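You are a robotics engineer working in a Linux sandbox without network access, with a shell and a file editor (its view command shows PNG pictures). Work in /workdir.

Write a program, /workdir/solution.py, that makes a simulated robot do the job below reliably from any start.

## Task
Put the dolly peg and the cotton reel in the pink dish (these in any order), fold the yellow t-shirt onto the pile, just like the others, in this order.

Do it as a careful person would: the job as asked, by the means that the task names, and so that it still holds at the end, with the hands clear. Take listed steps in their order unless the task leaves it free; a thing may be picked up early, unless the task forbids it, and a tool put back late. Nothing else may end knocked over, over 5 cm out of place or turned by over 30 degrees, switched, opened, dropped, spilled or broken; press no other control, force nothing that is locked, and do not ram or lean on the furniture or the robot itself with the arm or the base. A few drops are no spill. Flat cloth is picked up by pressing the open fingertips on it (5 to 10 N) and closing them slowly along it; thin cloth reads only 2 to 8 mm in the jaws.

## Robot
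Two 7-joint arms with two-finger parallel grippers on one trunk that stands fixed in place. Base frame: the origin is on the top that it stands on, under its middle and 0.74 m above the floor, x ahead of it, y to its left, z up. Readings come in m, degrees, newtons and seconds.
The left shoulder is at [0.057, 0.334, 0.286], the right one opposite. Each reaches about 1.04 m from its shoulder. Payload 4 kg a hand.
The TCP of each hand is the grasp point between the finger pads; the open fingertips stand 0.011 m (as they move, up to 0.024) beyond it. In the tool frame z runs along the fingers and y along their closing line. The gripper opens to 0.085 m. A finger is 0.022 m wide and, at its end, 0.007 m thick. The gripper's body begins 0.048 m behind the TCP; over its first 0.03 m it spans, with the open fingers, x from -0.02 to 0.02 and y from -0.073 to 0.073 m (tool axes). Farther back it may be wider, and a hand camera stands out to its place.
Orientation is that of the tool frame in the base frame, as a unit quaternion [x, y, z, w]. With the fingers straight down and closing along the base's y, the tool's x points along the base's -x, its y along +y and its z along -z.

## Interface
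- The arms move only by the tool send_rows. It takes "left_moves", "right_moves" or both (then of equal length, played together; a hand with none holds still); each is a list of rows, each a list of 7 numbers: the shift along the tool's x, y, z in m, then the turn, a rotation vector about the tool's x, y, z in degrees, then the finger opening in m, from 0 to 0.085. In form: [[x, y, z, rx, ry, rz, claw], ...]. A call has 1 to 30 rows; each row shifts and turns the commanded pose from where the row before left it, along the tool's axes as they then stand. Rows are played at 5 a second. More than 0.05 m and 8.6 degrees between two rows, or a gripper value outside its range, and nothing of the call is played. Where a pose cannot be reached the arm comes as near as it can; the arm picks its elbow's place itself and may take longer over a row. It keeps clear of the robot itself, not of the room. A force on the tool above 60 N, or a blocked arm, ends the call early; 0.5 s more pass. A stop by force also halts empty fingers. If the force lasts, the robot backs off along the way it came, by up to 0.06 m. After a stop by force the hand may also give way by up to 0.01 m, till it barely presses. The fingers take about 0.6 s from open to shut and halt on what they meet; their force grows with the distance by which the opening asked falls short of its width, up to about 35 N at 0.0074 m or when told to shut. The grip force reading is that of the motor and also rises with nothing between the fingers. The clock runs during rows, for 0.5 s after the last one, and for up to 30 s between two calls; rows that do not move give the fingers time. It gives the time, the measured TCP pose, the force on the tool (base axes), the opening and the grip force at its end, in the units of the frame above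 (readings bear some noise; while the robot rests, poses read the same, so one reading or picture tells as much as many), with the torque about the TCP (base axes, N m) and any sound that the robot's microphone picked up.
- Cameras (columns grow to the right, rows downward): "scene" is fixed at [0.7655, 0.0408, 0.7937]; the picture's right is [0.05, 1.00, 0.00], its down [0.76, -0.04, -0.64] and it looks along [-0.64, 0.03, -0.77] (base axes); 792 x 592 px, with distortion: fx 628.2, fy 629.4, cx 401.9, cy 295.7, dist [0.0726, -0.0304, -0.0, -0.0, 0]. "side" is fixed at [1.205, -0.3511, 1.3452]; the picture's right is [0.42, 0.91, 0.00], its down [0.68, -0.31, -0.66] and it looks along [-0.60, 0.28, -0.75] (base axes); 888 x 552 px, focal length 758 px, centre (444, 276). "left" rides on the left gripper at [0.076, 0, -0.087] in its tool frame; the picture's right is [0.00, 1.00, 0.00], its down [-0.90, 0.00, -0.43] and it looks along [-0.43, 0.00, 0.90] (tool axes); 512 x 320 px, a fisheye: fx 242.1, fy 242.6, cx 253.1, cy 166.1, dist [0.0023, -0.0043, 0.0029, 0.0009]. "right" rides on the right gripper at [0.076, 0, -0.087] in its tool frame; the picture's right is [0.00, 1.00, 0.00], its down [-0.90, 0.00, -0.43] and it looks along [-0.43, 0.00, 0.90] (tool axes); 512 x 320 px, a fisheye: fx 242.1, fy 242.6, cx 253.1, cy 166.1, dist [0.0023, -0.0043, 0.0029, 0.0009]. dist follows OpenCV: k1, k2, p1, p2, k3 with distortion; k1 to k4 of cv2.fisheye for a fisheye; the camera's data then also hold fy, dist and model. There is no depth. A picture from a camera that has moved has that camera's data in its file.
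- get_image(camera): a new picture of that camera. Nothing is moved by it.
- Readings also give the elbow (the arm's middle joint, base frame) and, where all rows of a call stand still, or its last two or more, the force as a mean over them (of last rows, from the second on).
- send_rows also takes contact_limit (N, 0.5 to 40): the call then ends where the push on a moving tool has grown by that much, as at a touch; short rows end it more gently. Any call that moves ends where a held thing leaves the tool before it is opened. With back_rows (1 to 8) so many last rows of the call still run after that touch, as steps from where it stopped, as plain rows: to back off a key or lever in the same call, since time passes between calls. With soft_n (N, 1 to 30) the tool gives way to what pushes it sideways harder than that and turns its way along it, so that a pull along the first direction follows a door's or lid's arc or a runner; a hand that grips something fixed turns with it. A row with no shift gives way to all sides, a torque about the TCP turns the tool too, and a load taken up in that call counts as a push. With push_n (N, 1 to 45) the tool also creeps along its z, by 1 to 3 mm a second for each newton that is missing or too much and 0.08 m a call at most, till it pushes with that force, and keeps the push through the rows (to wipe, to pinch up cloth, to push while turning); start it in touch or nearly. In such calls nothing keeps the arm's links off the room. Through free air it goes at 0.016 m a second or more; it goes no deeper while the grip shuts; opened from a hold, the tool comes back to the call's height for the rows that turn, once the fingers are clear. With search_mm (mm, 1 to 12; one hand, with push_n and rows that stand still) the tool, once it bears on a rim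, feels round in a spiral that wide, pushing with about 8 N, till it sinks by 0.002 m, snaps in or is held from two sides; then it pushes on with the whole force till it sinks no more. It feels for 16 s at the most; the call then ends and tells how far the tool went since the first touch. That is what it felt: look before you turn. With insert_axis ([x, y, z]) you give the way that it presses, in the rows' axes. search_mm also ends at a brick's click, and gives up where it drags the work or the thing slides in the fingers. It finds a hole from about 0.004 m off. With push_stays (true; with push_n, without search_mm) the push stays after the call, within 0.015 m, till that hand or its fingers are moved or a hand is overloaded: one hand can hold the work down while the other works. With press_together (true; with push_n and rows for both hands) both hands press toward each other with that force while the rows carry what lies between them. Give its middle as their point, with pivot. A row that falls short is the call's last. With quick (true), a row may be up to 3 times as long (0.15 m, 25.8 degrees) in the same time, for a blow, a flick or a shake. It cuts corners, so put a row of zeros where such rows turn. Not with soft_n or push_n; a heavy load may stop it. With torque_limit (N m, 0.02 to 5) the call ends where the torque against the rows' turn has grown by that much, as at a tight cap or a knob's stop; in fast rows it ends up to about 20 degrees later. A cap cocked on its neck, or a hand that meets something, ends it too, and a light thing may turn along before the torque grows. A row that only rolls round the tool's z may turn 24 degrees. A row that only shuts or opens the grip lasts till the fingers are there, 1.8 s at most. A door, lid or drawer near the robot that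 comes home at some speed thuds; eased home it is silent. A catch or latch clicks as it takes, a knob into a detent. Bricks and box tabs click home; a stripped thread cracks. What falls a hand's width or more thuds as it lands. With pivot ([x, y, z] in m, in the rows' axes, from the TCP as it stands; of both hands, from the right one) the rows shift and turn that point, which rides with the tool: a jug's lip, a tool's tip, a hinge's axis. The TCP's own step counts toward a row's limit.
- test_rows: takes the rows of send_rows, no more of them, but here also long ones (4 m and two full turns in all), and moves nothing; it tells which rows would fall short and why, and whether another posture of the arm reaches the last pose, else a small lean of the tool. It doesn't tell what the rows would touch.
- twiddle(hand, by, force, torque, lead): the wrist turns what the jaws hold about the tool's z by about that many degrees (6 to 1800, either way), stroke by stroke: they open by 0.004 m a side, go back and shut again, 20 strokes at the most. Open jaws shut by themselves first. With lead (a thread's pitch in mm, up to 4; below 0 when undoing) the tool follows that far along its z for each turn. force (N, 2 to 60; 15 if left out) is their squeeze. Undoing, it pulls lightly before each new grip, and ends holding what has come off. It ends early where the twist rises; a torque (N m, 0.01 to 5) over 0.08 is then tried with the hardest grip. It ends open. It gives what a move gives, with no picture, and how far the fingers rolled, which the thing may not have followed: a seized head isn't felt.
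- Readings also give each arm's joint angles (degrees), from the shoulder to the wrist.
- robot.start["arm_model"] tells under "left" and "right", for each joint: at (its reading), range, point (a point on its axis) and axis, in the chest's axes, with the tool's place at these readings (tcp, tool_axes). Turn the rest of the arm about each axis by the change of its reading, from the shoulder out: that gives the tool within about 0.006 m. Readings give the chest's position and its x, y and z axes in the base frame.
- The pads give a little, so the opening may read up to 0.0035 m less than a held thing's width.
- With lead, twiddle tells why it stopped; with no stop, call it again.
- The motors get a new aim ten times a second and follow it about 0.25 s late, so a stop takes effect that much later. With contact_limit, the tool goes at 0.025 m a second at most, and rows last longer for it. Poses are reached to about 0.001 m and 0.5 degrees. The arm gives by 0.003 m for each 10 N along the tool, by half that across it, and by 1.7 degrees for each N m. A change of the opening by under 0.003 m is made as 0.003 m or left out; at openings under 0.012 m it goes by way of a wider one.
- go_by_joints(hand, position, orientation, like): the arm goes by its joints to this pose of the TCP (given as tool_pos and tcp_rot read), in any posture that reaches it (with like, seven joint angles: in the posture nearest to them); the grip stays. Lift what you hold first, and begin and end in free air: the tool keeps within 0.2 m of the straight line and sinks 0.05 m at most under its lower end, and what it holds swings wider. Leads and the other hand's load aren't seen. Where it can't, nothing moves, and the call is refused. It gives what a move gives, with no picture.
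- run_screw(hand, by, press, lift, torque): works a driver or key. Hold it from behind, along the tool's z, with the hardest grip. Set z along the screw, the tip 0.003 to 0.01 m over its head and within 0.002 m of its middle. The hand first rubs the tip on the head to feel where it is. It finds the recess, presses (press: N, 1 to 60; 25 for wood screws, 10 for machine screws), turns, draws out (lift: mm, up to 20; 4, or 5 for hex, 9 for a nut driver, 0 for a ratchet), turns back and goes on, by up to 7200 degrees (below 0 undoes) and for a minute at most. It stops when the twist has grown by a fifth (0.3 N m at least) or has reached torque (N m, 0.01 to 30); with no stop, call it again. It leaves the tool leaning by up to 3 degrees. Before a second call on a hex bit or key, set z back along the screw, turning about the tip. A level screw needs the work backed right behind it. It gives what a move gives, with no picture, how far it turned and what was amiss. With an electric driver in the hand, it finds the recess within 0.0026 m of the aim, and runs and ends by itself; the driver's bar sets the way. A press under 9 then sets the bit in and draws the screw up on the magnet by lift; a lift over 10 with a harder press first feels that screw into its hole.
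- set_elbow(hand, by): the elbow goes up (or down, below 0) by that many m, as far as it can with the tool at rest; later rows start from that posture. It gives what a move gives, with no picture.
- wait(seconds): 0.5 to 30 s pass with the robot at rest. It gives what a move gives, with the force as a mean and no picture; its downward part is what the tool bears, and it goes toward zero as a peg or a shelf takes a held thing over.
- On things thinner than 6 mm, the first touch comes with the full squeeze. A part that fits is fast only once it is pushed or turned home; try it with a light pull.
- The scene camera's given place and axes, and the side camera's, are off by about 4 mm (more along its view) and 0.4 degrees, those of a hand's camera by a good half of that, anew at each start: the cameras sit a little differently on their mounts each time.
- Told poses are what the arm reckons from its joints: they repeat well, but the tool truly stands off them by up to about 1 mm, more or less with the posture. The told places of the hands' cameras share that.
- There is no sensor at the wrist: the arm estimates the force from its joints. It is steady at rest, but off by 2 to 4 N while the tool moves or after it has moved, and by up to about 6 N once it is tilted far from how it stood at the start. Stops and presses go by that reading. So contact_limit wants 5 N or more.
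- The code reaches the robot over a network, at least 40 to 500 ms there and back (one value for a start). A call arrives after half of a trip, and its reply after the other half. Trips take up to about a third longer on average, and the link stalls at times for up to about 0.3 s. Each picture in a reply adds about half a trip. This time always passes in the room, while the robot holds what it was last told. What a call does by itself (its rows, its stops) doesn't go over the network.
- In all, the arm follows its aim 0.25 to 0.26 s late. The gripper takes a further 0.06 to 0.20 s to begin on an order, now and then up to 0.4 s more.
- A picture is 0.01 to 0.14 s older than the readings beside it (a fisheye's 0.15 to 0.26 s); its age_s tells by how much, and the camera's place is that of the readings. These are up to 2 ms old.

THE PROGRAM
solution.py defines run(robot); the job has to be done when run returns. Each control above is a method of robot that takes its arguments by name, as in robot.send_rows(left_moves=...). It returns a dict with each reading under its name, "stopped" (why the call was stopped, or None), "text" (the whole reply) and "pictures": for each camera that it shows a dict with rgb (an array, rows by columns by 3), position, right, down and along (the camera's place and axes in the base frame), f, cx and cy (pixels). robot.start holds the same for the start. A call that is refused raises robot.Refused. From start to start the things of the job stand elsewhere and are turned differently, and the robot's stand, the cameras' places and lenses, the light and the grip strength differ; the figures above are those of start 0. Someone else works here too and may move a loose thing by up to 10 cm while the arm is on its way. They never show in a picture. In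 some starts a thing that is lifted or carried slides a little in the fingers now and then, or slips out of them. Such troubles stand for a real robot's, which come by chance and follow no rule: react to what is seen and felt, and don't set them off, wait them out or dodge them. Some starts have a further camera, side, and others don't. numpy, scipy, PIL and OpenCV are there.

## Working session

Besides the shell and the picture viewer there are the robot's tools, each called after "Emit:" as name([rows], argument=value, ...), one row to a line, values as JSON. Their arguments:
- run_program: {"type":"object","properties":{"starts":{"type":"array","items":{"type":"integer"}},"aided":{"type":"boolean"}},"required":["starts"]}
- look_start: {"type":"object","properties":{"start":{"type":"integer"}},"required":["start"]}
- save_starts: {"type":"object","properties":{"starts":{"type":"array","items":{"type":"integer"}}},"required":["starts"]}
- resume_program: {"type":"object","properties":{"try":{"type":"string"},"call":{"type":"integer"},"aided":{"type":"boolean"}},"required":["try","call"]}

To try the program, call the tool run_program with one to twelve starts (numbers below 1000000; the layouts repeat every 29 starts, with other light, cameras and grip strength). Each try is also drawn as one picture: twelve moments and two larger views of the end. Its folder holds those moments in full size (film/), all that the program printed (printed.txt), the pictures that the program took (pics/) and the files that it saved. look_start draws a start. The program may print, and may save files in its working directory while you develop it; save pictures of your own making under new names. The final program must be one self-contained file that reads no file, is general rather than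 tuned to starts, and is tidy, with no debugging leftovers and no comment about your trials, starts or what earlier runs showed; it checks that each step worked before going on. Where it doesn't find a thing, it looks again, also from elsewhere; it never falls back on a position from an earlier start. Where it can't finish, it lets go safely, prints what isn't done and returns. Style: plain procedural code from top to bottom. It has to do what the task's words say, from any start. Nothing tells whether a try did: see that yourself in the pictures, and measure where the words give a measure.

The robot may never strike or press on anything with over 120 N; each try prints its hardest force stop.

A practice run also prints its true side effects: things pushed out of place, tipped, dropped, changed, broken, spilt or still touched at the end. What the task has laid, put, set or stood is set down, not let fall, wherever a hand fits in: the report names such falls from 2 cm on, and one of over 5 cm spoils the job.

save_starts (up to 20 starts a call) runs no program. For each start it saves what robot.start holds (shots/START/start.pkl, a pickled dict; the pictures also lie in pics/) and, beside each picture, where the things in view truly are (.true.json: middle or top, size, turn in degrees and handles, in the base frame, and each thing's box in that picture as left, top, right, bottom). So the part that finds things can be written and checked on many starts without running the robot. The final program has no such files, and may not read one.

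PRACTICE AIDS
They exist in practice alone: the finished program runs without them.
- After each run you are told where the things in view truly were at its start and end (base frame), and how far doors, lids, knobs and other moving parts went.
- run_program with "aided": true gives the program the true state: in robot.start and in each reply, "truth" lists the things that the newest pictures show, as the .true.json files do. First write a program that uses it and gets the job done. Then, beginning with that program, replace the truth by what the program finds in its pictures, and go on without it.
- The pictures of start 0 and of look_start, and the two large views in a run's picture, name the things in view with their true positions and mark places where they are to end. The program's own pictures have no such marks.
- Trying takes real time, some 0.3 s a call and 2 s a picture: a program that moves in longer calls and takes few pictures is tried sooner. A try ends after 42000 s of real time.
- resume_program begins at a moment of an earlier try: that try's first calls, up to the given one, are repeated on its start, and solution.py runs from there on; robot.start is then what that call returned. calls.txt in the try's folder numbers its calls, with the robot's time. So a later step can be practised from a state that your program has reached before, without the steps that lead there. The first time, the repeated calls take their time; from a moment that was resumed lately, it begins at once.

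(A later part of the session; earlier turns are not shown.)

View /workdir/tmp/o.png

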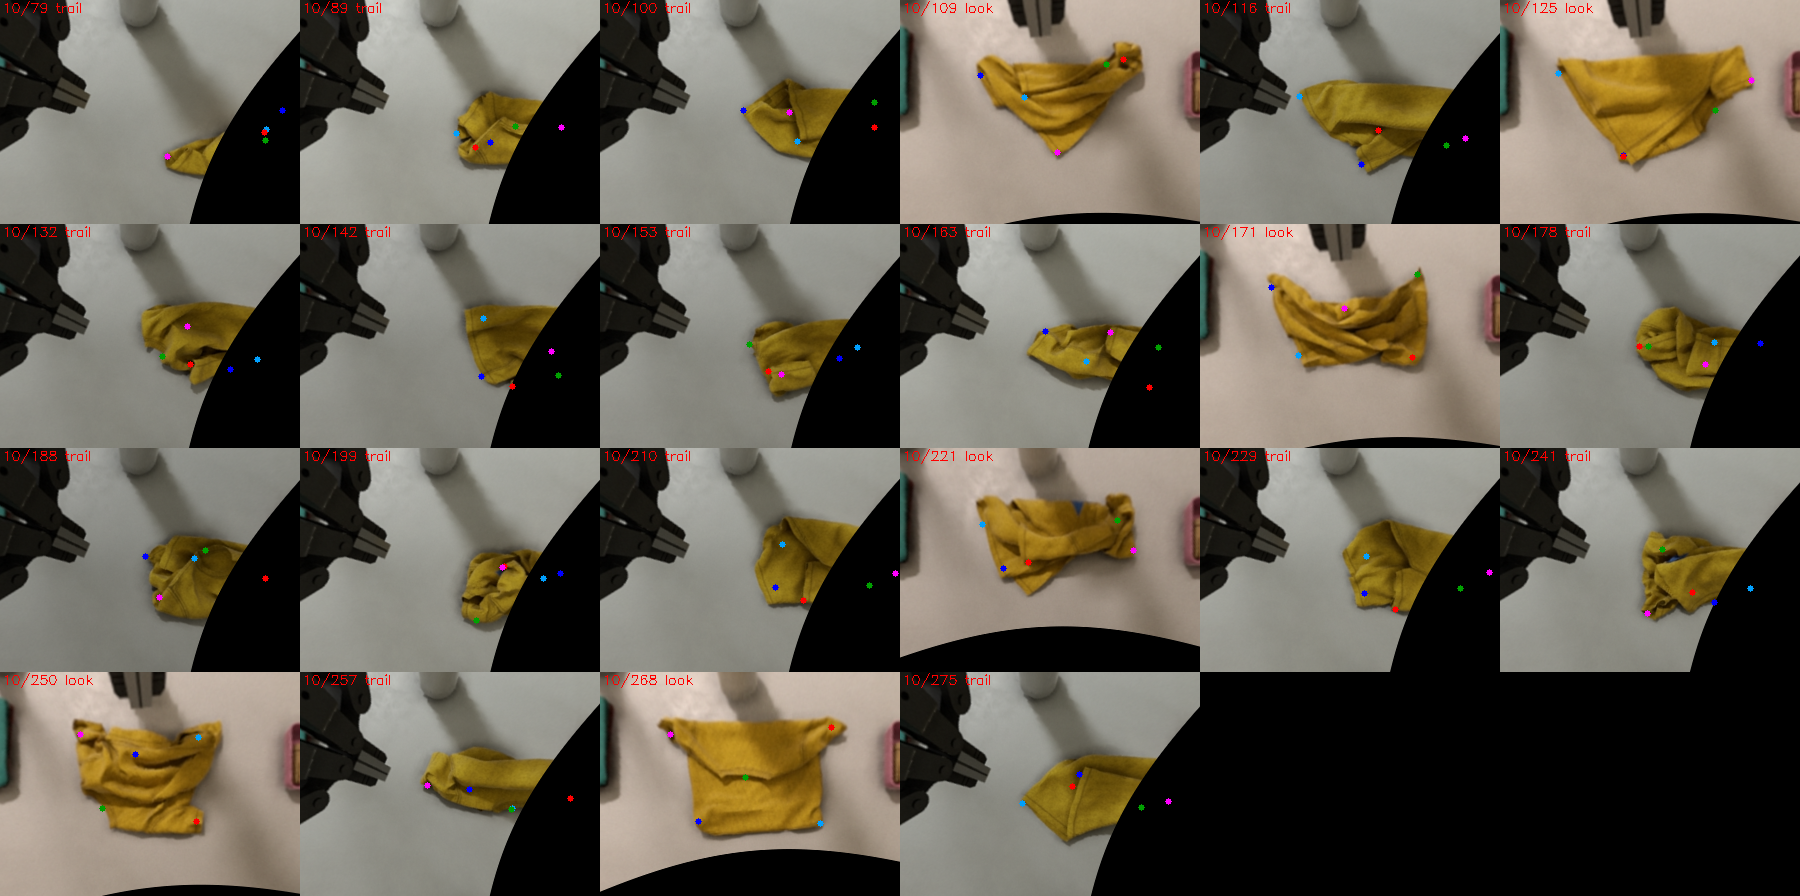

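```bash
cd /workdir/sol; wc -l *.py; cat 1_motion.py
```

```text
  284 1_motion.py
  166 2_sight.py
  348 3_things.py
  576 4_cloth.py
   61 9_run.py
  104 dev.py
    3 variants.py
 1542 total
"""Put the dolly peg and the cotton reel in the dish, then fold the t-shirt onto the pile.

A hand's pose is [x, y, z, heading, lean x, lean y]: the place of the shut fingertips, the
direction of the hand's camera (the jaws close across it) and how the fingers lean from
straight down, in radians. A flat thing's frame is (origin, angle of its second axis).
"""
import cv2
import numpy as np
from scipy.spatial.transform import Rotation

HANDS = ("left", "right")
OTHER = {"left": "right", "right": "left"}
SIDE = {"left": 1.0, "right": -1.0}
SHOULDER = {"left": np.array([0.06, 0.334, 0.286]), "right": np.array([0.06, -0.334, 0.286])}
TRUNK = np.array([-0.03, 0.0])
UPPER_ARM, FOREARM, HAND, TIP = 0.4208, 0.3143, 0.334, 0.024

# Balls that stand for a hand: place in the tool frame from the fingertips, and radius.
HAND_BALLS = np.array([
    [0, 0, -0.02, 0.02], [0, 0.035, -0.08, 0.03], [0, -0.035, -0.08, 0.03],
    [0, 0, -0.14, 0.045], [0, 0, -0.2, 0.045], [0, 0, -0.27, 0.048], [0, 0, -HAND, 0.052],
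    [0.076, 0, -0.115, 0.022], [0.055, 0.02, -0.2, 0.033], [0.055, -0.02, -0.2, 0.033]])
RADII = np.r_[HAND_BALLS[:, 3], [0.046] * 4, [0.056], [0.046] * 4, [0.056], [0.047] * 4]
PITCHES = np.radians(np.arange(-52, 53, 4))

now = {}  # what is known at present: readings, grips, pictures and the things found


# ---------------------------------------------------------------- geometry

def unit(angle):
    return np.array([np.cos(angle), np.sin(angle)])


def bearing(vector):
    return np.arctan2(vector[1], vector[0])


def wrap(angle, period=2 * np.pi):
    return (angle + period / 2) % period - period / 2


def place(frame, points):
    """Base coordinates of points given across and along a flat thing."""
    origin, angle = frame
    return origin + np.asarray(points) @ np.array([unit(angle - np.pi / 2), unit(angle)])


def local(frame, points):
    origin, angle = frame
    return (np.asarray(points) - origin) @ np.array([unit(angle - np.pi / 2), unit(angle)]).T


def rectangle(size):
    return np.array([[1, 1], [1, -1], [-1, -1], [-1, 1]]) * np.array(size) / 2


def gap_to(frame, size, points):
    """How far points lie outside a rectangle (below zero inside it)."""
    out = np.abs(local(frame, points)) - np.array(size) / 2
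    return np.linalg.norm(np.maximum(out, 0), axis=-1) + np.minimum(out.max(axis=-1), 0)


# ---------------------------------------------------------------- the arms

def rotation(poses):
    poses = np.atleast_2d(poses)
    zero = np.zeros(len(poses))
    lean = Rotation.from_rotvec(np.c_[poses[:, 5], -poses[:, 4], zero])
    return lean * Rotation.from_quat(np.c_[np.cos(poses[:, 3] / 2), np.sin(poses[:, 3] / 2), zero, zero])


def note(reply):
    """Keep the readings of a reply, with each hand's pose in this program's terms."""
    now["reply"] = reply
    for hand in HANDS:
        turn = Rotation.from_quat(reply[hand + "_tcp_rot"])
        axis = turn.apply([0, 0, 1])
        tip = np.array(reply[hand + "_tool_pos"]) + TIP * axis
        lean = np.arccos(np.clip(-axis[2], -1, 1)) * unit(bearing(axis))
        camera = (Rotation.from_rotvec([-lean[1], lean[0], 0]) * turn).apply([1, 0, 0])
        outward = bearing(tip - HAND * axis - SHOULDER[hand])
        now[hand] = np.r_[tip, outward + wrap(bearing(camera) - outward), lean]
    return reply


def skeleton(hand, poses):
    """Centres of the balls that stand for an arm with its elbow up, for each pose."""
    poses = np.atleast_2d(poses)
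    axes = rotation(poses).as_matrix()
    balls = poses[:, None, :3] + np.einsum("nij,kj->nki", axes, HAND_BALLS[:, :3])
    shoulder, wrist = SHOULDER[hand], balls[:, 6]
    span = wrist - shoulder
    flat, far = np.linalg.norm(span[:, :2], axis=1) + 1e-9, np.linalg.norm(span, axis=1)
    opening = (UPPER_ARM ** 2 + far ** 2 - FOREARM ** 2) / (2 * UPPER_ARM * far)
    rise = np.arctan2(span[:, 2], flat) + np.arccos(np.clip(opening, -1, 1))
    elbow = shoulder + UPPER_ARM * np.c_[span[:, :2] * (np.cos(rise) / flat)[:, None], np.sin(rise)]
    share = np.arange(1, 6)[None, :, None] / 5
    column = shoulder * np.c_[np.ones((4, 2)), [0.75, 0.5, 0.25, 0.05]]
    return np.concatenate([balls, wrist[:, None] + (elbow - wrist)[:, None] * share,
                           elbow[:, None] + (shoulder - elbow)[:, None] * share,
                           np.broadcast_to(column, (len(poses), 4, 3))], axis=1)


def strain(hand, poses, other_pose=None):
    """Cost of poses for nearing a joint limit, the robot, the table or a wall; 1 is tight."""
    poses = np.atleast_2d(poses)
    balls = skeleton(hand, poses)
    wrist, elbow = balls[:, 6], balls[:, 14]
    span = wrist - SHOULDER[hand]
    far = np.linalg.norm(span, axis=1)
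    forearm, (camera, _, fingers) = (wrist - elbow) / FOREARM, rotation(poses).as_matrix().transpose(2, 0, 1)
    bend = np.arccos(np.clip(np.sum(forearm * fingers, axis=1), -1, 1))
    outward = np.arctan2(span[:, 1], span[:, 0])
    droop = np.sum(np.cross(forearm, fingers)[:, :2] * unit(outward + np.pi / 2).T, axis=1)
    twist = np.arctan2(np.sum(np.cross(camera, forearm) * fingers, axis=1), np.sum(camera * forearm, axis=1))
    roll = poses[:, 3] - outward
    roll += wrap(twist - roll) * np.clip(droop / 0.3, 0, 1)
    excess = [(far - 0.70) / 0.022, (0.29 - far) / 0.025, (bend - 1.85) / 0.14, (0.25 - droop) / 0.4,
              (0.16 - np.linalg.norm(span[:, :2], axis=1)) / 0.06, (np.abs(roll) - 2.5) / 0.4]
    cost = sum(np.maximum(term, 0) ** 2 for term in excess)

    def crowding(gaps, wanted):
        return np.maximum(1 - gaps.reshape(len(poses), -1).min(axis=1) / wanted, 0) ** 2

    def between(mine, fixed, radii):
        squares = (mine ** 2).sum(-1)[..., None] + (fixed ** 2).sum(-1) - 2 * mine @ fixed.T
        return np.sqrt(np.maximum(squares, 0)) - RADII[:mine.shape[1], None] - radii

    moving, radii = balls[:, :19], RADII[:19]
    others = skeleton(OTHER[hand], now[OTHER[hand]] if other_pose is None else other_pose)[0]
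    cost += 3 * crowding(between(moving, others, RADII), 0.05)
    cost += 3 * crowding(between(balls[:, :10], balls[0, 19:], RADII[19:]), 0.035)
    cost += 3 * crowding(np.linalg.norm(moving[..., :2] - TRUNK, axis=2) - radii - 0.035, 0.04)
    cost += 3 * crowding(moving[:, 1:, 2] - radii[1:], 0.025)
    low, high = now["room"]
    inside = np.minimum(moving[..., :2] - low, high - moving[..., :2]).min(axis=2)
    return cost + 3 * crowding(inside - radii, 0.03)


def easiest(hand, poses, other_pose=None, extra=0.0):
    """The least strained of some poses, upright ones first, and its cost."""
    poses = np.asarray(poses)
    cost = strain(hand, poses, other_pose) + 0.6 * (poses[:, 4:] ** 2).sum(axis=1) + extra
    return poses[np.argmin(cost)].copy(), cost.min()


def level_poses(point, headings, pitches=PITCHES):
    """Poses at a point that keep both fingertips equally high, either way round."""
    return np.array([[*point, heading, *(pitch * unit(heading))]
                     for given in headings for heading in wrap(given, np.pi) + np.pi * np.array([-1, 0, 1])
                     for pitch in pitches])


def relax(hand, pose, before, other_pose):
    """The pose with the lean, not far from the one before, that eases the arm most."""
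    steps = np.radians([-27, -19, -12, -7, -3, 0, 3, 7, 12, 19, 27])
    change = np.stack(np.meshgrid(steps, steps), axis=-1).reshape(-1, 2)
    poses = np.c_[np.tile(pose[:4], (len(change), 1)), before[4:6] + change]
    return easiest(hand, poses, other_pose, 0.6 * (change ** 2).sum(axis=1))[0]


def plan(ways, start=None):
    """Poses and openings, close together, along the hands' ways.

    A way is a list of (target, opening). A target is [x, y, z], with a heading, or with a
    heading and a lean; None keeps the pose or the opening.
    """
    last = {hand: np.r_[(start or now)[hand], now["grip"][hand]] for hand in HANDS}
    track = [dict(last)]
    for leg in zip(*ways.values()):
        begin, goal, given = dict(last), {}, {}
        for hand, (target, opening) in zip(ways, leg):
            target = last[hand][:6] if target is None else np.asarray(target, float)
            goal[hand] = np.r_[target, last[hand][len(target):6], last[hand][6] if opening is None else opening]
            given[hand] = len(target) == 6
        parts = max(max(np.linalg.norm(goal[hand][:3] - begin[hand][:3]) / 0.08,
                        abs(goal[hand][3] - begin[hand][3]) / 0.5, 1) for hand in ways)
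        for share in np.linspace(0, 1, int(np.ceil(parts)) + 1)[1:]:
            ahead = {hand: begin[hand] + share * (goal[hand] - begin[hand]) for hand in ways}
            for hand in ways:
                pose = ahead[hand][:6]
                if not given[hand]:
                    pose = relax(hand, pose, last[hand], last[OTHER[hand]][:6])
                elif share < 1 and strain(hand, pose, last[OTHER[hand]][:6])[0] > 0.6:
                    pose = relax(hand, pose, pose, last[OTHER[hand]][:6])
                last[hand] = np.r_[pose, goal[hand][6]]
            track.append(dict(last))
    return {hand: np.array([step[hand] for step in track]) for hand in ways}


def in_rows(tracks, pace):
    """The tracks in steps that fit a row, and the rows for these steps."""
    rows_needed = 0
    for track in tracks.values():
        turns = rotation(track)
        tcp = track[:, :3] - TIP * turns.apply([0, 0, 1])
        rows_needed = np.maximum(rows_needed, np.maximum(
            np.linalg.norm(np.diff(tcp, axis=0), axis=1) / pace, (turns[:-1].inv() * turns[1:]).magnitude() / 0.135))
    clock = np.r_[0, np.cumsum(rows_needed + 1e-3)]
    ticks = np.linspace(0, clock[-1], int(np.ceil(clock[-1])) + 1)
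    steps, rows = {}, {}
    for hand, track in tracks.items():
        poses = np.array([np.interp(ticks, clock, column) for column in track[:, :6].T]).T
        steps[hand] = np.c_[poses, track[np.minimum(np.searchsorted(clock, ticks), len(track) - 1), 6]]
        turns = rotation(poses)
        shifts = turns[:-1].inv().apply(np.diff(poses[:, :3] - TIP * turns.apply([0, 0, 1]), axis=0))
        rows[hand] = np.c_[shifts, np.degrees((turns[:-1].inv() * turns[1:]).as_rotvec()), steps[hand][1:, 6]]
    return steps, rows


def move(robot, ways, pace=0.045, **options):
    """Play the ways of one or both hands, passing over steps out of reach; true if they got to their ends."""
    tracks = plan(ways)
    for _ in range(8):
        steps, rows = in_rows(tracks, pace)
        reply = note(robot.send_rows(**{hand + "_moves": rows[hand][:30].tolist() for hand in ways}, **options))
        misses = sum(np.linalg.norm((steps[hand][1:31, :6] - now[hand]) * [1, 1, 1, 0.05, 0.05, 0.05], axis=1)
                     for hand in ways)
        short = misses[-1] > 0.012 * len(ways)
        reached = 1 + np.argmin(misses) if short else len(misses)
        for hand in ways:
            now["grip"][hand] = steps[hand][reached, 6]
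        last = len(steps[hand]) - 1
        if reply["stopped"] or reached == last:
            return not reply["stopped"] and not short
        tracks = {hand: np.vstack([np.r_[now[hand], now["grip"][hand]], steps[hand][min(reached + 1 + 3 * short, last):]])
                  for hand in ways}
    return False


def set_grip(robot, openings, **options):
    """Stand still and take each hand through its list of openings."""
    rows = {hand + "_moves": [[0, 0, 0, 0, 0, 0, float(width)] for width in widths]
            for hand, widths in openings.items()}
    for hand, widths in openings.items():
        now["grip"][hand] = widths[-1]
    return not note(robot.send_rows(**rows, **options))["stopped"]


def width_in(hand):
    return now["reply"][hand + "_opening"]


def raised(pose, by):
    return np.asarray(pose, float) + np.r_[0, 0, by, np.zeros(len(pose) - 3)]


def at_height(pose, height):
    return raised(pose, height - pose[2])


def lower(robot, hand, pose):
    """Bring a hand gently down to a pose; false if it bears on something on the way."""
    idle = now["reply"][hand + "_force"][2]
    move(robot, {hand: [(pose, None)]}, contact_limit=8)
    for _ in range(14):  # the arm's own drag can pass for a touch, so the force at rest decides
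        if now[hand][2] < pose[2] + 0.003 or now["reply"][hand + "_force"][2] > idle + 8:
            break
        move(robot, {hand: [(at_height(pose, max(pose[2], now[hand][2] - 0.004)), None)]})
    return now[hand][2] < pose[2] + 0.006


def rest_pose(hand):
    return np.array([0.46, SIDE[hand] * 0.26, 0.36, 0.0, 0.0, 0.0])


def stand_up(robot, hand, pose):
    """Bring a free hand to a pose high over the table, with the elbow up and the wrist unwound."""
    outward = bearing(skeleton(hand, pose)[0, 6] - SHOULDER[hand])
    swing, roll = -SIDE[hand] * np.degrees([outward, pose[3] - outward])
    try:
        note(robot.go_by_joints(hand=hand, position=(pose[:3] - TIP * rotation(pose).apply([0, 0, 1])[0]).tolist(),
                                orientation=rotation(pose).as_quat()[0].tolist(), like=[swing, 10, 0, 95, 0, 75, roll]))
    except robot.Refused:
        move(robot, {hand: [(pose, None)]})


def unwind(robot):
    """Set right each raised arm whose elbow has sunk to the side or whose wrist has rolled over."""
    for hand in HANDS:
        angles = now["reply"][hand + "_joint angles"]
        if now[hand][2] > 0.17 and (abs(angles[2]) > 25 or abs(angles[4]) > 90 or angles[5] < 0):
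            stand_up(robot, hand, now[hand])
```

```bash
cd /workdir/sol; cat 2_sight.py; cat 3_things.py
```

```text
# ---------------------------------------------------------------- seeing

# Hue from, hue to (0 to 180) and least saturation, once the table is made grey.
COLOURS = {"yellow": (19, 34, 140), "pink": (150, 178, 45), "teal": (70, 96, 70),
           "blue": (97, 125, 55), "wood": (8, 28, 50), "any": (0, 180, 60)}
TABLE_SIZE = (0.71, 1.39)


def pixels_of(picture, points):
    """Where points fall in a hand camera's picture, and whether they are in view."""
    ray = points - np.asarray(picture["position"], np.float32)
    x, y, z = (ray @ np.asarray(picture[axis], np.float32) for axis in ("right", "down", "along"))
    off = np.hypot(x, y) + 1e-9
    angle = np.arctan2(off, z)
    scale = angle * np.polyval([*picture["dist"][::-1], 1], angle ** 2) / off
    column, row = x * scale * picture["f"] + picture["cx"], y * scale * picture["fy"] + picture["cy"]
    height, width = picture["rgb"].shape[:2]
    seen = (angle < 1.05) & (column > 1) & (column < width - 2) & (row > 1) & (row < height - 2)
    return column.astype(np.float32), row.astype(np.float32), seen


def take_picture(robot, hand):
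    """A hand camera's picture with the table made grey and the robot's own parts marked."""
    picture = dict(robot.get_image(camera=hand)["pictures"][hand])
    rgb = picture["rgb"].astype(np.float32)
    if hand not in now["gain"]:
        patch = np.stack(np.meshgrid(np.arange(0.12, 0.43, 0.01), SIDE[hand] * np.arange(-0.2, 0.38, 0.01), [0]), -1)
        column, row, seen = pixels_of(picture, patch.reshape(-1, 3))
        samples = rgb[row[seen].astype(int), column[seen].astype(int)]
        dimmest = samples.min(axis=1)
        now["gain"][hand] = 190 / np.median(samples[dimmest >= np.percentile(dimmest, 75)], axis=0)
    picture["rgb"] = np.clip(rgb * now["gain"][hand], 0, 255).astype(np.uint8)
    hsv = cv2.cvtColor(cv2.blur(picture["rgb"], (3, 3)), cv2.COLOR_RGB2HSV)
    hidden = (hsv[..., 2] < 75) & (hsv[..., 1] < 110)
    _, labels = cv2.connectedComponents(cv2.morphologyEx(hidden.astype(np.uint8), cv2.MORPH_OPEN, np.ones((3, 3))))
    hidden = cv2.dilate((hidden & np.isin(labels, labels[-3][labels[-3] > 0])).astype(np.uint8), np.ones((7, 7)))
    pose, half = now[hand], width_in(hand) / 2
    for sign in (1, -1):
        finger = np.array([[x, sign * y, z] for x in (-0.013, 0.013) for y in (half - 0.002, half + 0.011)
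                           for z in (0.002, -0.05)])
        column, row, _ = pixels_of(picture, pose[:3] + rotation(pose).apply(finger))
        cv2.fillConvexPoly(hidden, cv2.convexHull(np.c_[column, row].astype(np.int32)), 1)
    balls = np.r_[skeleton(OTHER[hand], now[OTHER[hand]])[0], skeleton(hand, pose)[0, 15:]]
    for centre, radius in zip(balls, np.r_[RADII, RADII[15:]]):
        ray = centre - picture["position"]
        if ray @ picture["along"] > 0.2 * np.linalg.norm(ray):
            side = np.cross(ray, picture["down"])
            rim = np.array([side, np.cross(ray, side)])
            rim = unit(np.arange(0, 6.28, 0.4)).T @ (rim / np.linalg.norm(rim, axis=1)[:, None])
            column, row, _ = pixels_of(picture, centre + 1.1 * radius * rim)
            cv2.fillPoly(hidden, [np.c_[column, row].astype(np.int32)], 1)
    picture["hidden"] = hidden
    return picture


def from_above(picture, centre, reach, height, cell):
    """The picture laid onto a level plane around a centre; rows run along x, columns along y."""
    reach = np.broadcast_to(reach, 2)
    x, y = (np.arange(c - r, c + r, cell, dtype=np.float32) for c, r in zip(centre, reach))
    points = np.stack(np.broadcast_arrays(x[:, None], y[None], np.float32(height)), axis=-1)
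    column, row, seen = pixels_of(picture, points)
    rgb = cv2.remap(picture["rgb"], column, row, cv2.INTER_LINEAR)
    seen &= cv2.remap(picture["hidden"], column, row, cv2.INTER_NEAREST) == 0
    low, high = now["table"]
    on_table = ((points[..., :2] > low) & (points[..., :2] < high)).all(axis=-1)
    return {"rgb": rgb, "hsv": cv2.cvtColor(rgb, cv2.COLOR_RGB2HSV), "xy": points[..., :2],
            "seen": seen, "known": seen & on_table, "cell": cell}


def coloured(view, *names):
    hue, saturation, value = np.moveaxis(view["hsv"], -1, 0)
    mask = np.zeros(hue.shape, bool)
    for name in names:
        first, last, least = COLOURS[name]
        mask |= (hue >= first) & (hue <= last) & (saturation >= least)
    return mask & (value > 35) & (saturation > 125 - 0.4 * value) & view["known"]


def grown(view, mask, by):
    size = 2 * max(int(round(abs(by) / view["cell"])), 1) + 1
    disc = cv2.getStructuringElement(cv2.MORPH_ELLIPSE, (size, size))
    return (cv2.dilate if by > 0 else cv2.erode)(mask.astype(np.uint8), disc) > 0


def blobs(view, mask, least_area):
    """The connected parts of a mask that are large enough, largest first."""
    count, labels, stats, _ = cv2.connectedComponentsWithStats(mask.astype(np.uint8))
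    order = sorted(range(1, count), key=lambda k: -stats[k, cv2.CC_STAT_AREA])
    return [labels == k for k in order if stats[k, cv2.CC_STAT_AREA] * view["cell"] ** 2 >= least_area]


def box_of(points):
    """Frame (second axis along the longer side) and size of the least rectangle round points."""
    centre, size, degrees = cv2.minAreaRect(np.asarray(points * 1000, np.float32))
    angle = np.radians(degrees + (90 if size[1] > size[0] else 0))
    return (np.array(centre) / 1000, angle), np.sort(size) / 1000


def painted(view, outline):
    """The mask of an outline given in base coordinates."""
    mask = np.zeros(view["known"].shape, np.uint8)
    corners = (outline - view["xy"][0, 0])[:, ::-1] / view["cell"]
    return cv2.fillPoly(mask, [np.round(corners * 8).astype(np.int32)], 1, shift=3) > 0


def overlap(view, mask, outline):
    shape = painted(view, outline) & view["known"]
    return (shape & mask).sum() / max((shape | mask).sum(), 1)


def match(view, mask, outline, angles, traced=0):
    """The frame in which an outline covers a mask best, and how well (up to 1).

    With traced, only the rim along so many of the outline's first points counts.
    """
    cell = view["cell"]
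    evidence = cv2.GaussianBlur(np.where(mask, 1.0, -1.0 * view["known"]).astype(np.float32), (0, 0), 0.004 / cell)
    best = (-np.inf, None)
    for angle in angles:
        corners = place((np.zeros(2), angle), outline) / cell
        low = np.floor(corners.min(axis=0) - 0.03 / cell)
        stamp, rim = np.zeros((2, *(corners.max(axis=0) + 0.03 / cell - low + 1).astype(int)), np.uint8)
        corners = np.round((corners - low)[:, ::-1] * 8).astype(np.int32)
        stamp = cv2.fillPoly(stamp, [corners], 255, cv2.LINE_AA, 3).astype(np.float32) / 255
        if traced:
            stamp = (2 * stamp - 1) * cv2.polylines(rim, [corners[:traced]], False, 1, int(0.05 / cell), shift=3)
        score = cv2.filter2D(evidence, -1, stamp / np.abs(stamp).sum(), anchor=(0, 0), borderType=cv2.BORDER_CONSTANT)
        spot = np.unravel_index(np.argmax(score), score.shape)
        if score[spot] > best[0]:
            best = (score[spot], (view["xy"][spot] - low * cell, angle))
    return best[1], best[0] if traced else overlap(view, mask, place(best[1], outline))


def edge_profile(views, axis, band):
    """Places along an axis and how sharp a long, straight edge runs across each."""
    profiles = []
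    for view in views:
        shade = cv2.GaussianBlur(np.log(view["rgb"].astype(np.float32) + 10), (0, 0), 0.7)
        step = np.roll(shade, 2, axis) - np.roll(shade, -2, axis)
        step -= (np.roll(step, 4, axis) + np.roll(step, -4, axis)) / 2
        plain = grown(view, view["seen"] & ~coloured(view, "yellow", "pink", "teal"), -0.025)
        across = view["xy"][..., 1 - axis]
        usable = plain & (across > band[0]) & (across < band[1])
        median = np.ma.median(np.ma.masked_where(np.dstack([~usable] * 3), step), axis=1 - axis)
        strength = np.ma.sqrt((median ** 2).sum(axis=-1))
        profiles.append(np.ma.masked_where(usable.sum(axis=1 - axis) * view["cell"] < 0.2, strength))
    places = np.moveaxis(views[0]["xy"][..., axis], axis, 0)[:, 0]
    return places.astype(float), np.ma.stack(profiles).mean(axis=0).filled(0)


def measure_table(pictures):
    """Keep the corners of the table's top, and of the room that the arms may use over it."""
    now["table"] = (np.full(2, -np.inf), np.full(2, np.inf))
    views = [from_above(picture, (0.25, 0), (0.5, 1.15), 0, 0.004) for picture in pictures]
    x, sharp = edge_profile(views, 0, (-0.35, 0.35))
    edges = np.flatnonzero((x > 0.3) & (sharp > 0.07))
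    front = x[edges[0] + np.argmax(sharp[edges[0]:edges[0] + 7])] if len(edges) else 0.5
    y, sharp = edge_profile(views, 1, (front - 0.55, front - 0.01))
    pairs = np.sqrt(sharp + 0.01)
    pairs = pairs[:, None] * pairs * (np.abs(y - y[:, None] - TABLE_SIZE[1]) < 0.018) * (y[:, None] < -0.37) * (y > 0.37)
    right, left = y[list(np.unravel_index(np.argmax(pairs), pairs.shape))]
    floor = np.mean([coloured(view, "wood")[view["xy"][..., 0] > front].sum() for view in views]) * 0.004 ** 2
    now["table"] = (np.array([front - TABLE_SIZE[0], right]), np.array([front, left]))
    now["room"] = (now["table"][0] - 0.02, now["table"][1] + [0.25 if floor > 0.02 else 0.02, 0.03])


# ---------------------------------------------------------------- finding things

DISH_SIZE, DISH_RIM = (0.10, 0.15), 0.035
PILE_SIZE, PACKET_SIZE, PILE_TOP = (0.168, 0.208), (0.176, 0.217), 0.042  # its flat top, and its outline
HEIGHT = {"peg": 0.008, "reel": 0.021, "dish": DISH_RIM, "pile": PILE_TOP, "shirt": 0.025}
POSTS = np.concatenate([centre[:2] + 0.052 * unit(np.arange(0, 6.28, 0.3)).T for centre in (*SHOULDER.values(), TRUNK)])


def survey(robot):
    """Raise both hands, measure the table and keep the pictures for finding things."""
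    for hand in sorted(HANDS, key=lambda name: SIDE[name] * now[name][1]):
        stand_up(robot, hand, rest_pose(hand))
    for outward in (False, True):
        low, high = now["table"]
        extent = {"left": high[1], "right": -low[1]}
        ways = {hand: [([0.42, SIDE[hand] * (max(extent[hand] - 0.4, 0.1) if outward else 0.26), 0.38, 0], 0.0)]
                for hand in HANDS}
        move(robot, ways)
        now["pictures"] += [take_picture(robot, hand) for hand in HANDS]
        measure_table(now["pictures"])
    rest(robot, HANDS)


def rest(robot, hands):
    hands = [hand for hand in hands if np.abs(now[hand] - rest_pose(hand)).max() > 0.02]
    if hands:
        move(robot, {hand: [(at_height(now[hand][:3], max(now[hand][2], 0.14)), None), (rest_pose(hand), None)]
                     for hand in hands})
        unwind(robot)


def spot(picture, name, centre, reach, cell):
    """Frame of a thing in one picture and how fully it shows, or None."""
    view = from_above(picture, centre, reach, HEIGHT[name], cell)
    if name in ("peg", "reel"):
        large = sum(blobs(view, coloured(view, "yellow", "pink", "teal"), 0.003), np.zeros_like(view["known"])) > 0
        mask = coloured(view, "wood", "blue", "yellow") & ~grown(view, large, 0.005)
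        mask = grown(view, grown(view, grown(view, mask, 0.003), -0.006), 0.003) & grown(view, view["known"], -0.004)
        found = []
        for blob in blobs(view, mask, 0.0005):
            frame, size = box_of(view["xy"][blob])
            blue = (blob & coloured(view, "blue")).sum() / blob.sum()
            low, high = now["table"]
            if (frame[0] < low + [0.08, 0.012]).any() or (frame[0] > high - 0.008).any() or size[1] > 0.13:
                continue
            if "dish" in now and gap_to(now["dish"], DISH_SIZE, frame[0]) < 0:
                continue
            if name == "peg" and blue < 0.05 and size[1] > 0.06 and size[0] < 0.03:
                found.append((frame, 1 - abs(size[1] - 0.096) * 10 - abs(size[0] - 0.016) * 20))
            if name == "reel" and 0.022 < size[0] < 0.05 and (blue > 0.05 or size[1] < 0.065):
                found.append((frame, 0.8 + min(blue, 0.2) - abs(size[0] - 0.034) * 20))
        return max(found, key=lambda entry: entry[1], default=None)
    colour = {"dish": "pink", "pile": "teal", "shirt": "yellow"}[name]
    parts = blobs(view, coloured(view, colour), 0.002 if name == "dish" else 0.008)
    if not parts:
        return None
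    mask = grown(view, grown(view, parts[0], 0.02), -0.02)
    frame, size = box_of(view["xy"][mask])
    if name == "shirt":
        return frame, (grown(view, mask, 0.01) & view["known"]).sum() / grown(view, mask, 0.01).sum()
    view = from_above(picture, frame[0], 0.2, HEIGHT[name], 0.002)
    mask = grown(view, grown(view, coloured(view, colour), 0.004), -0.004)
    if name == "dish":
        points = view["xy"][grown(view, mask, -0.003)]
        mask = painted(view, cv2.convexHull(points.astype(np.float32))[:, 0]) & view["known"] | mask if len(points) else mask
    outline = rectangle(DISH_SIZE if name == "dish" else PILE_SIZE)
    frame, _ = match(view, mask, outline, np.radians(np.arange(0, 180, 9)))
    frame, fit = match(view, mask, outline, frame[1] + np.radians(np.arange(-6, 6.1, 1.5)))
    shape = painted(view, place(frame, outline))
    return frame, fit * (shape & view["known"]).sum() / shape.sum()


def look_pose(hand, point, height, other_pose=None):
    """Pose in which a hand's camera stands about that high over a point, and its cost."""
    outward = bearing(point[:2] - SHOULDER[hand][:2])
    poses = []
    for heading in outward + np.radians([0, -30, 30, -60, 60]):
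        for lean in ([0.0, 0.0], *(np.radians(tilt) * unit(outward) for tilt in (-30, -15, 15, 30, 45))):
            pose = np.r_[0, 0, 0, heading, lean]
            gaze, camera = rotation(pose).apply([[-0.2, 0, 0.98], [0.076, 0, -0.111]])
            pose[:3] = np.r_[point[:2], 0] - gaze * height - camera
            poses.append(pose)
    return easiest(hand, poses, other_pose, 0.1 * (np.array(poses)[:, 3] - outward) ** 2)


def look_at(robot, hand, point, height):
    pose, cost = look_pose(hand, point, height)
    if cost < 1.5:
        first = [(at_height(now[hand][:3], 0.13), None)] if now[hand][2] < 0.09 else []
        move(robot, {hand: first + [(pose, 0.0)]})
    return take_picture(robot, hand)


def nearest_hand(point):
    return "left" if point[1] > 0 else "right"


def find(robot, name):
    """Frame of a thing, from the pictures at hand or from new ones, checked by a near look."""
    low, high = now["table"]
    lookouts = [(x, y) for x in (0.3, 0.08) for y in np.linspace(low[1] + 0.2, high[1] - 0.2, 4)]
    pictures = now["pictures"]
    for lookout in [None, *lookouts]:
        if lookout is not None:
            rest(robot, [OTHER[nearest_hand(lookout)]])
            pictures = [look_at(robot, nearest_hand(lookout), np.array(lookout), 0.45)]
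        found = [spot(picture, name, (low + high) / 2, (high - low) / 2, 0.003) for picture in pictures]
        for frame, _ in sorted(filter(None, found), key=lambda entry: -entry[1])[:2]:
            hand = nearest_hand(frame[0])
            rest(robot, [OTHER[hand]])
            for _ in range(3):
                picture = look_at(robot, hand, frame[0], 0.3 if name in ("peg", "reel", "dish") else 0.42)
                near = spot(picture, name, frame[0], 0.25, 0.002)
                if near is None:
                    break
                moved, frame = np.linalg.norm(near[0][0] - frame[0]), near[0]
                log('near', name, near)
                if near[1] > 0.55 and moved < 0.05:
                    now["latest"] = picture
                    return frame
    return None


def find_pile(robot):
    """The pile's frame, with its second axis running from the collar to the fold."""
    frame = find(robot, "pile")
    if frame is None:
        return None
    view = from_above(now["latest"], frame[0], 0.18, PILE_TOP, 0.0015)
    shade = np.log(view["rgb"][..., 1].astype(np.float32) + 5)
    lines = np.abs(cv2.GaussianBlur(shade, (0, 0), 1.5) - cv2.GaussianBlur(shade, (0, 0), 5))
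    inner = grown(view, coloured(view, "teal"), -0.014)
    across, along = np.moveaxis(local(frame, view["xy"]), -1, 0)
    marks = [lines[inner & (np.abs(across) < 0.055) & (sign * along > 0.04)].mean() for sign in (-1, 1)]
    return frame[0], frame[1] + (0 if marks[0] > marks[1] else np.pi)


# ---------------------------------------------------------------- the peg, the reel and the dish

# Place in the dish (across, along), opening to come down with, and the width in the jaws.
SMALL = {"reel": ((0.017, 0.027), 0.058, 0.031), "peg": ((-0.017, -0.008), 0.042, 0.015)}
CARRY_HEIGHT = 0.053


def plan_carry(name, frame, dish, hands=HANDS):
    """Hand and poses to take a small thing and to set it in the dish, with the same pitch."""
    view = from_above(now["latest"], frame[0], 0.1, 0.015, 0.004)
    clutter = view["xy"][coloured(view, "any")]
    clutter = clutter[gap_to(frame, (0.03, 0.11) if name == "peg" else (0.055, 0.055), clutter) > 0]
    lying = name == "peg" or coloured(view, "blue")[gap_to(frame, (0.012, 0.012), view["xy"]) < 0].mean() > 0.7
    grasps = [frame[1]] if lying else np.radians(np.arange(0, 180, 15))
    sets = [dish[1]] if name == "peg" else dish[1] + np.radians([60, 75, 90, 105, 120])
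    choices = []
    for hand in hands:
        for pitch in np.radians(np.arange(-45, 46, 7.5)):
            takes = level_poses([*frame[0], 0.004], grasps, [pitch])
            fingers = frame[0] + 0.034 * np.array([unit(takes[:, 3] + turn).T for turn in (np.pi / 2, -np.pi / 2)])
            room = np.linalg.norm(fingers[:, :, None] - clutter, axis=-1).min(axis=(0, 2), initial=1)
            idle = rest_pose(OTHER[hand])
            take, cost = easiest(hand, takes, idle, np.maximum(1 - room / 0.025, 0) ** 2 * 2 + 0.02 * takes[:, 3] ** 2)
            puts = level_poses([*place(dish, SMALL[name][0]), 0.009], sets, [pitch])
            put, more = easiest(hand, puts, idle, 0.03 * (puts[:, 3] - take[3]) ** 2)
            choices.append((cost + more + 0.8 * (hand != nearest_hand(frame[0] + dish[0])), hand, take, put))
    return min(choices, key=lambda choice: choice[0])[1:]


def follow(pose, old, new):
    """A pose carried along with a thing from one frame to another."""
    turn = new[1] - old[1]
    lean = np.linalg.norm(pose[4:]) * unit(bearing(pose[4:]) + turn)
    return np.r_[place(new, local(old, pose[:2])), pose[2], pose[3] + turn, lean]


def same_way(frame, like):
    """A symmetric thing's frame, turned by half a turn if that brings it nearer to another."""
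    return frame[0], like[1] + wrap(frame[1] - like[1], np.pi)


def contents(picture, dish):
    """Area of the wood and thread that show inside the dish."""
    view = from_above(picture, dish[0], 0.12, 0.015, 0.0015)
    inside = gap_to(dish, DISH_SIZE, view["xy"]) < -0.004
    return (grown(view, coloured(view, "wood", "blue", "yellow"), -0.0015) & inside).sum() * view["cell"] ** 2


def find_dish(robot):
    """Measure the dish anew and keep its frame."""
    frame = None
    if "dish" in now:
        hand = nearest_hand(now["dish"][0])
        now["latest"] = look_at(robot, hand, now["dish"][0], 0.3)
        found = spot(now["latest"], "dish", now["dish"][0], 0.25, 0.002)
        frame = found[0] if found and found[1] > 0.75 else None
    frame = frame or find(robot, "dish")
    if frame is not None:
        now["dish"] = same_way(frame, now.get("dish", frame))
    return frame is not None


def take_small(robot, name, frame):
    """Grasp the peg or the reel; gives the hand and the pose to set it down in, or None."""
    opening, width = SMALL[name][1:]
    hand, take, put = plan_carry(name, frame, now["dish"])
    rest(robot, [OTHER[hand]])
    for height in (0.13, 0.06):
        move(robot, {hand: [(at_height(take, height), opening)]})
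        now["latest"] = take_picture(robot, hand)
        seen = spot(now["latest"], name, frame[0], 0.16, 0.001)
        if seen is None or np.linalg.norm(seen[0][0] - frame[0]) > 0.02:
            return None
        if height > 0.1:
            frame = seen[0]
            _, take, put = plan_carry(name, frame, now["dish"], [hand])
    if lower(robot, hand, take):
        set_grip(robot, {hand: [0.0, 0.0]})
        if width - 0.008 < width_in(hand) < width + 0.014:
            return hand, put
        set_grip(robot, {hand: [opening]})
    move(robot, {hand: [(at_height(now[hand], 0.13), None)]})
    return None


def set_in_dish(robot, name, hand, put):
    """Carry what the hand holds low over the table and set it down in the dish."""
    width = width_in(hand)
    move(robot, {hand: [(at_height(now[hand], CARRY_HEIGHT), None)]}, pace=0.02)
    for height in (CARRY_HEIGHT, 0.17, 0.17, 0.17):
        if width_in(hand) < width - 0.007:
            break
        move(robot, {hand: [(at_height(put, height), None)]}, pace=0.03)
        seen = spot(take_picture(robot, hand), "dish", now["dish"][0], 0.3, 0.002)
        if seen and np.linalg.norm(seen[0][0] - now["dish"][0]) < 0.012:
            break
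        if seen and seen[1] > 0.5 and height > CARRY_HEIGHT:
            dish = same_way(seen[0], now["dish"])
            put, now["dish"] = follow(put, now["dish"], dish), dish
    if now[hand][2] > CARRY_HEIGHT + 0.02:
        move(robot, {hand: [(at_height(put, CARRY_HEIGHT), None)]}, pace=0.03)
    if width_in(hand) > width - 0.007:
        lower(robot, hand, put)
    set_grip(robot, {hand: [width + 0.011] * 2})
    move(robot, {hand: [(at_height(now[hand], 0.07), None), (at_height(now[hand], 0.13), 0.0)]}, pace=0.025)


def put_in_dish(robot, name):
    """Put the peg or the reel in the dish and see that it lies there."""
    for _ in range(6):
        if not find_dish(robot):
            return False
        before = contents(now["latest"], now["dish"])
        frame = find(robot, name)
        if frame is None:
            return False
        held = take_small(robot, name, frame)
        if held:
            set_in_dish(robot, name, *held)
            rest(robot, [held[0]])
            if find_dish(robot) and contents(now["latest"], now["dish"]) > before + 0.0003:
                return True
        rest(robot, HANDS)
        now["pictures"] = [take_picture(robot, hand) for hand in HANDS] + now["pictures"][2:]
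    return False


def dish_way_gap(start, goal, obstacles):
    """Least gap between the dish, sliding from one frame to another, and some points."""
    return min(gap_to((start[0] + share * (goal[0] - start[0]), start[1] + share * (goal[1] - start[1])),
                      DISH_SIZE, obstacles).min() for share in np.linspace(0.15, 1, 7))


def plan_slide(goals, costs):
    """Hand, rim grip and goal for sliding the dish to the best of some frames."""
    dish, choices = now["dish"], []
    for goal, cost in zip(goals, costs):
        for hand in HANDS:
            for rim, along in (((0.047, -0.025), 0), ((-0.047, -0.025), 0), ((0.01, -0.072), np.pi / 2)):
                grips = level_poses([*place(dish, rim), 0.022], [dish[1] + along], np.radians([-30, -15, 0, 15, 30]))
                idle = rest_pose(OTHER[hand])
                middle = ((dish[0] + goal[0]) / 2, (dish[1] + goal[1]) / 2)
                later = sum(strain(hand, [follow(grip, dish, frame) for grip in grips], idle) for frame in (middle, goal))
                grip, total = easiest(hand, grips, idle, later + 0.03 * grips[:, 3] ** 2)
                choices.append((cost + total + 0.8 * (hand != nearest_hand(dish[0] + goal[0])), hand, grip, goal))
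    return min(choices, key=lambda choice: choice[0])[1:]


def slide_dish(robot, goals, costs):
    """Slide the dish by its rim to one of some frames and see that it got there."""
    for _ in range(4):
        hand, grip, goal = plan_slide(goals, costs)
        rest(robot, [OTHER[hand]])
        move(robot, {hand: [(at_height(grip, 0.14), 0.026)]})
        seen = spot(take_picture(robot, hand), "dish", now["dish"][0], 0.25, 0.002)
        if seen and np.linalg.norm(seen[0][0] - now["dish"][0]) < 0.01:
            move(robot, {hand: [(at_height(grip, 0.055), None)]})
            if lower(robot, hand, grip):
                set_grip(robot, {hand: [0.012, 0.0, 0.0]})
                now["dish stood"].append(now["dish"])
                move(robot, {hand: [(raised(follow(grip, now["dish"], goal), 0.001), None)]}, pace=0.018)
                now["dish"] = (goal[0] + now[hand][:2] - follow(grip, now["dish"], goal)[:2], goal[1])
                set_grip(robot, {hand: [0.024] * 2})
            move(robot, {hand: [(at_height(now[hand], 0.07), None), (at_height(now[hand], 0.13), 0.0)]}, pace=0.025)
        rest(robot, [hand])
        if not find_dish(robot):
            return False
        if np.linalg.norm(now["dish"][0] - goal[0]) < 0.02 and abs(now["dish"][1] - goal[1]) < 0.2:
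            return True
    return False


def make_room(robot, zone, shirt):
    """Slide the dish out of a zone (frame and size), clear of the points of the shirt."""
    dish, (low, high) = now["dish"], now["table"]
    rim, corners = rectangle(DISH_SIZE), place(now["pile"], rectangle(PACKET_SIZE))
    if gap_to(*zone, place(dish, rim)).min() > 0.03:
        return True
    obstacles = np.concatenate([shirt, POSTS, *np.linspace(corners, np.roll(corners, 1, axis=0), 12)])
    options = []
    for x in np.arange(0.1, high[0], 0.025):
        for y in np.arange(low[1] + 0.05, high[1], 0.025):
            for turn in np.radians([0, -30, 30, -60, 60, -90, 90]):
                goal = (np.array([x, y]), dish[1] + turn)
                corners = place(goal, rim)
                if (corners > low + 0.012).all() and (corners < high - 0.012).all():
                    clear = min(gap_to(*zone, corners).min(), 0.07)
                    options.append((25 * (0.07 - clear) + np.linalg.norm(goal[0] - dish[0]) + 0.1 * abs(turn), goal))
    options.sort(key=lambda option: option[0])
    free = []
    for cost, goal in options:
        fresh = all(np.linalg.norm(goal[0] - other[0]) + 0.07 * abs(goal[1] - other[1]) > 0.05 for _, other in free)
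        if fresh and dish_way_gap(dish, goal, obstacles) > 0.012:
            free.append((cost, goal))
            if len(free) == 20:
                break
    return bool(free) and slide_dish(robot, [goal for _, goal in free], [cost for cost, _ in free])


def bring_dish_back(robot, shirt=None):
    """Slide the dish back the way it came, unless points of the shirt lie near that way."""
    stops = [now["dish"], *now["dish stood"][::-1]]
    if shirt is not None and any(dish_way_gap(*leg, shirt) < 0.03 for leg in zip(stops, stops[1:])):
        return False
    if len(stops) > 1 and not (find_dish(robot) and all(slide_dish(robot, [stop], [0]) for stop in stops[1:])):
        del now["dish stood"][len(stops) - 1:]
        return False
    now["dish stood"].clear()
    return True
```

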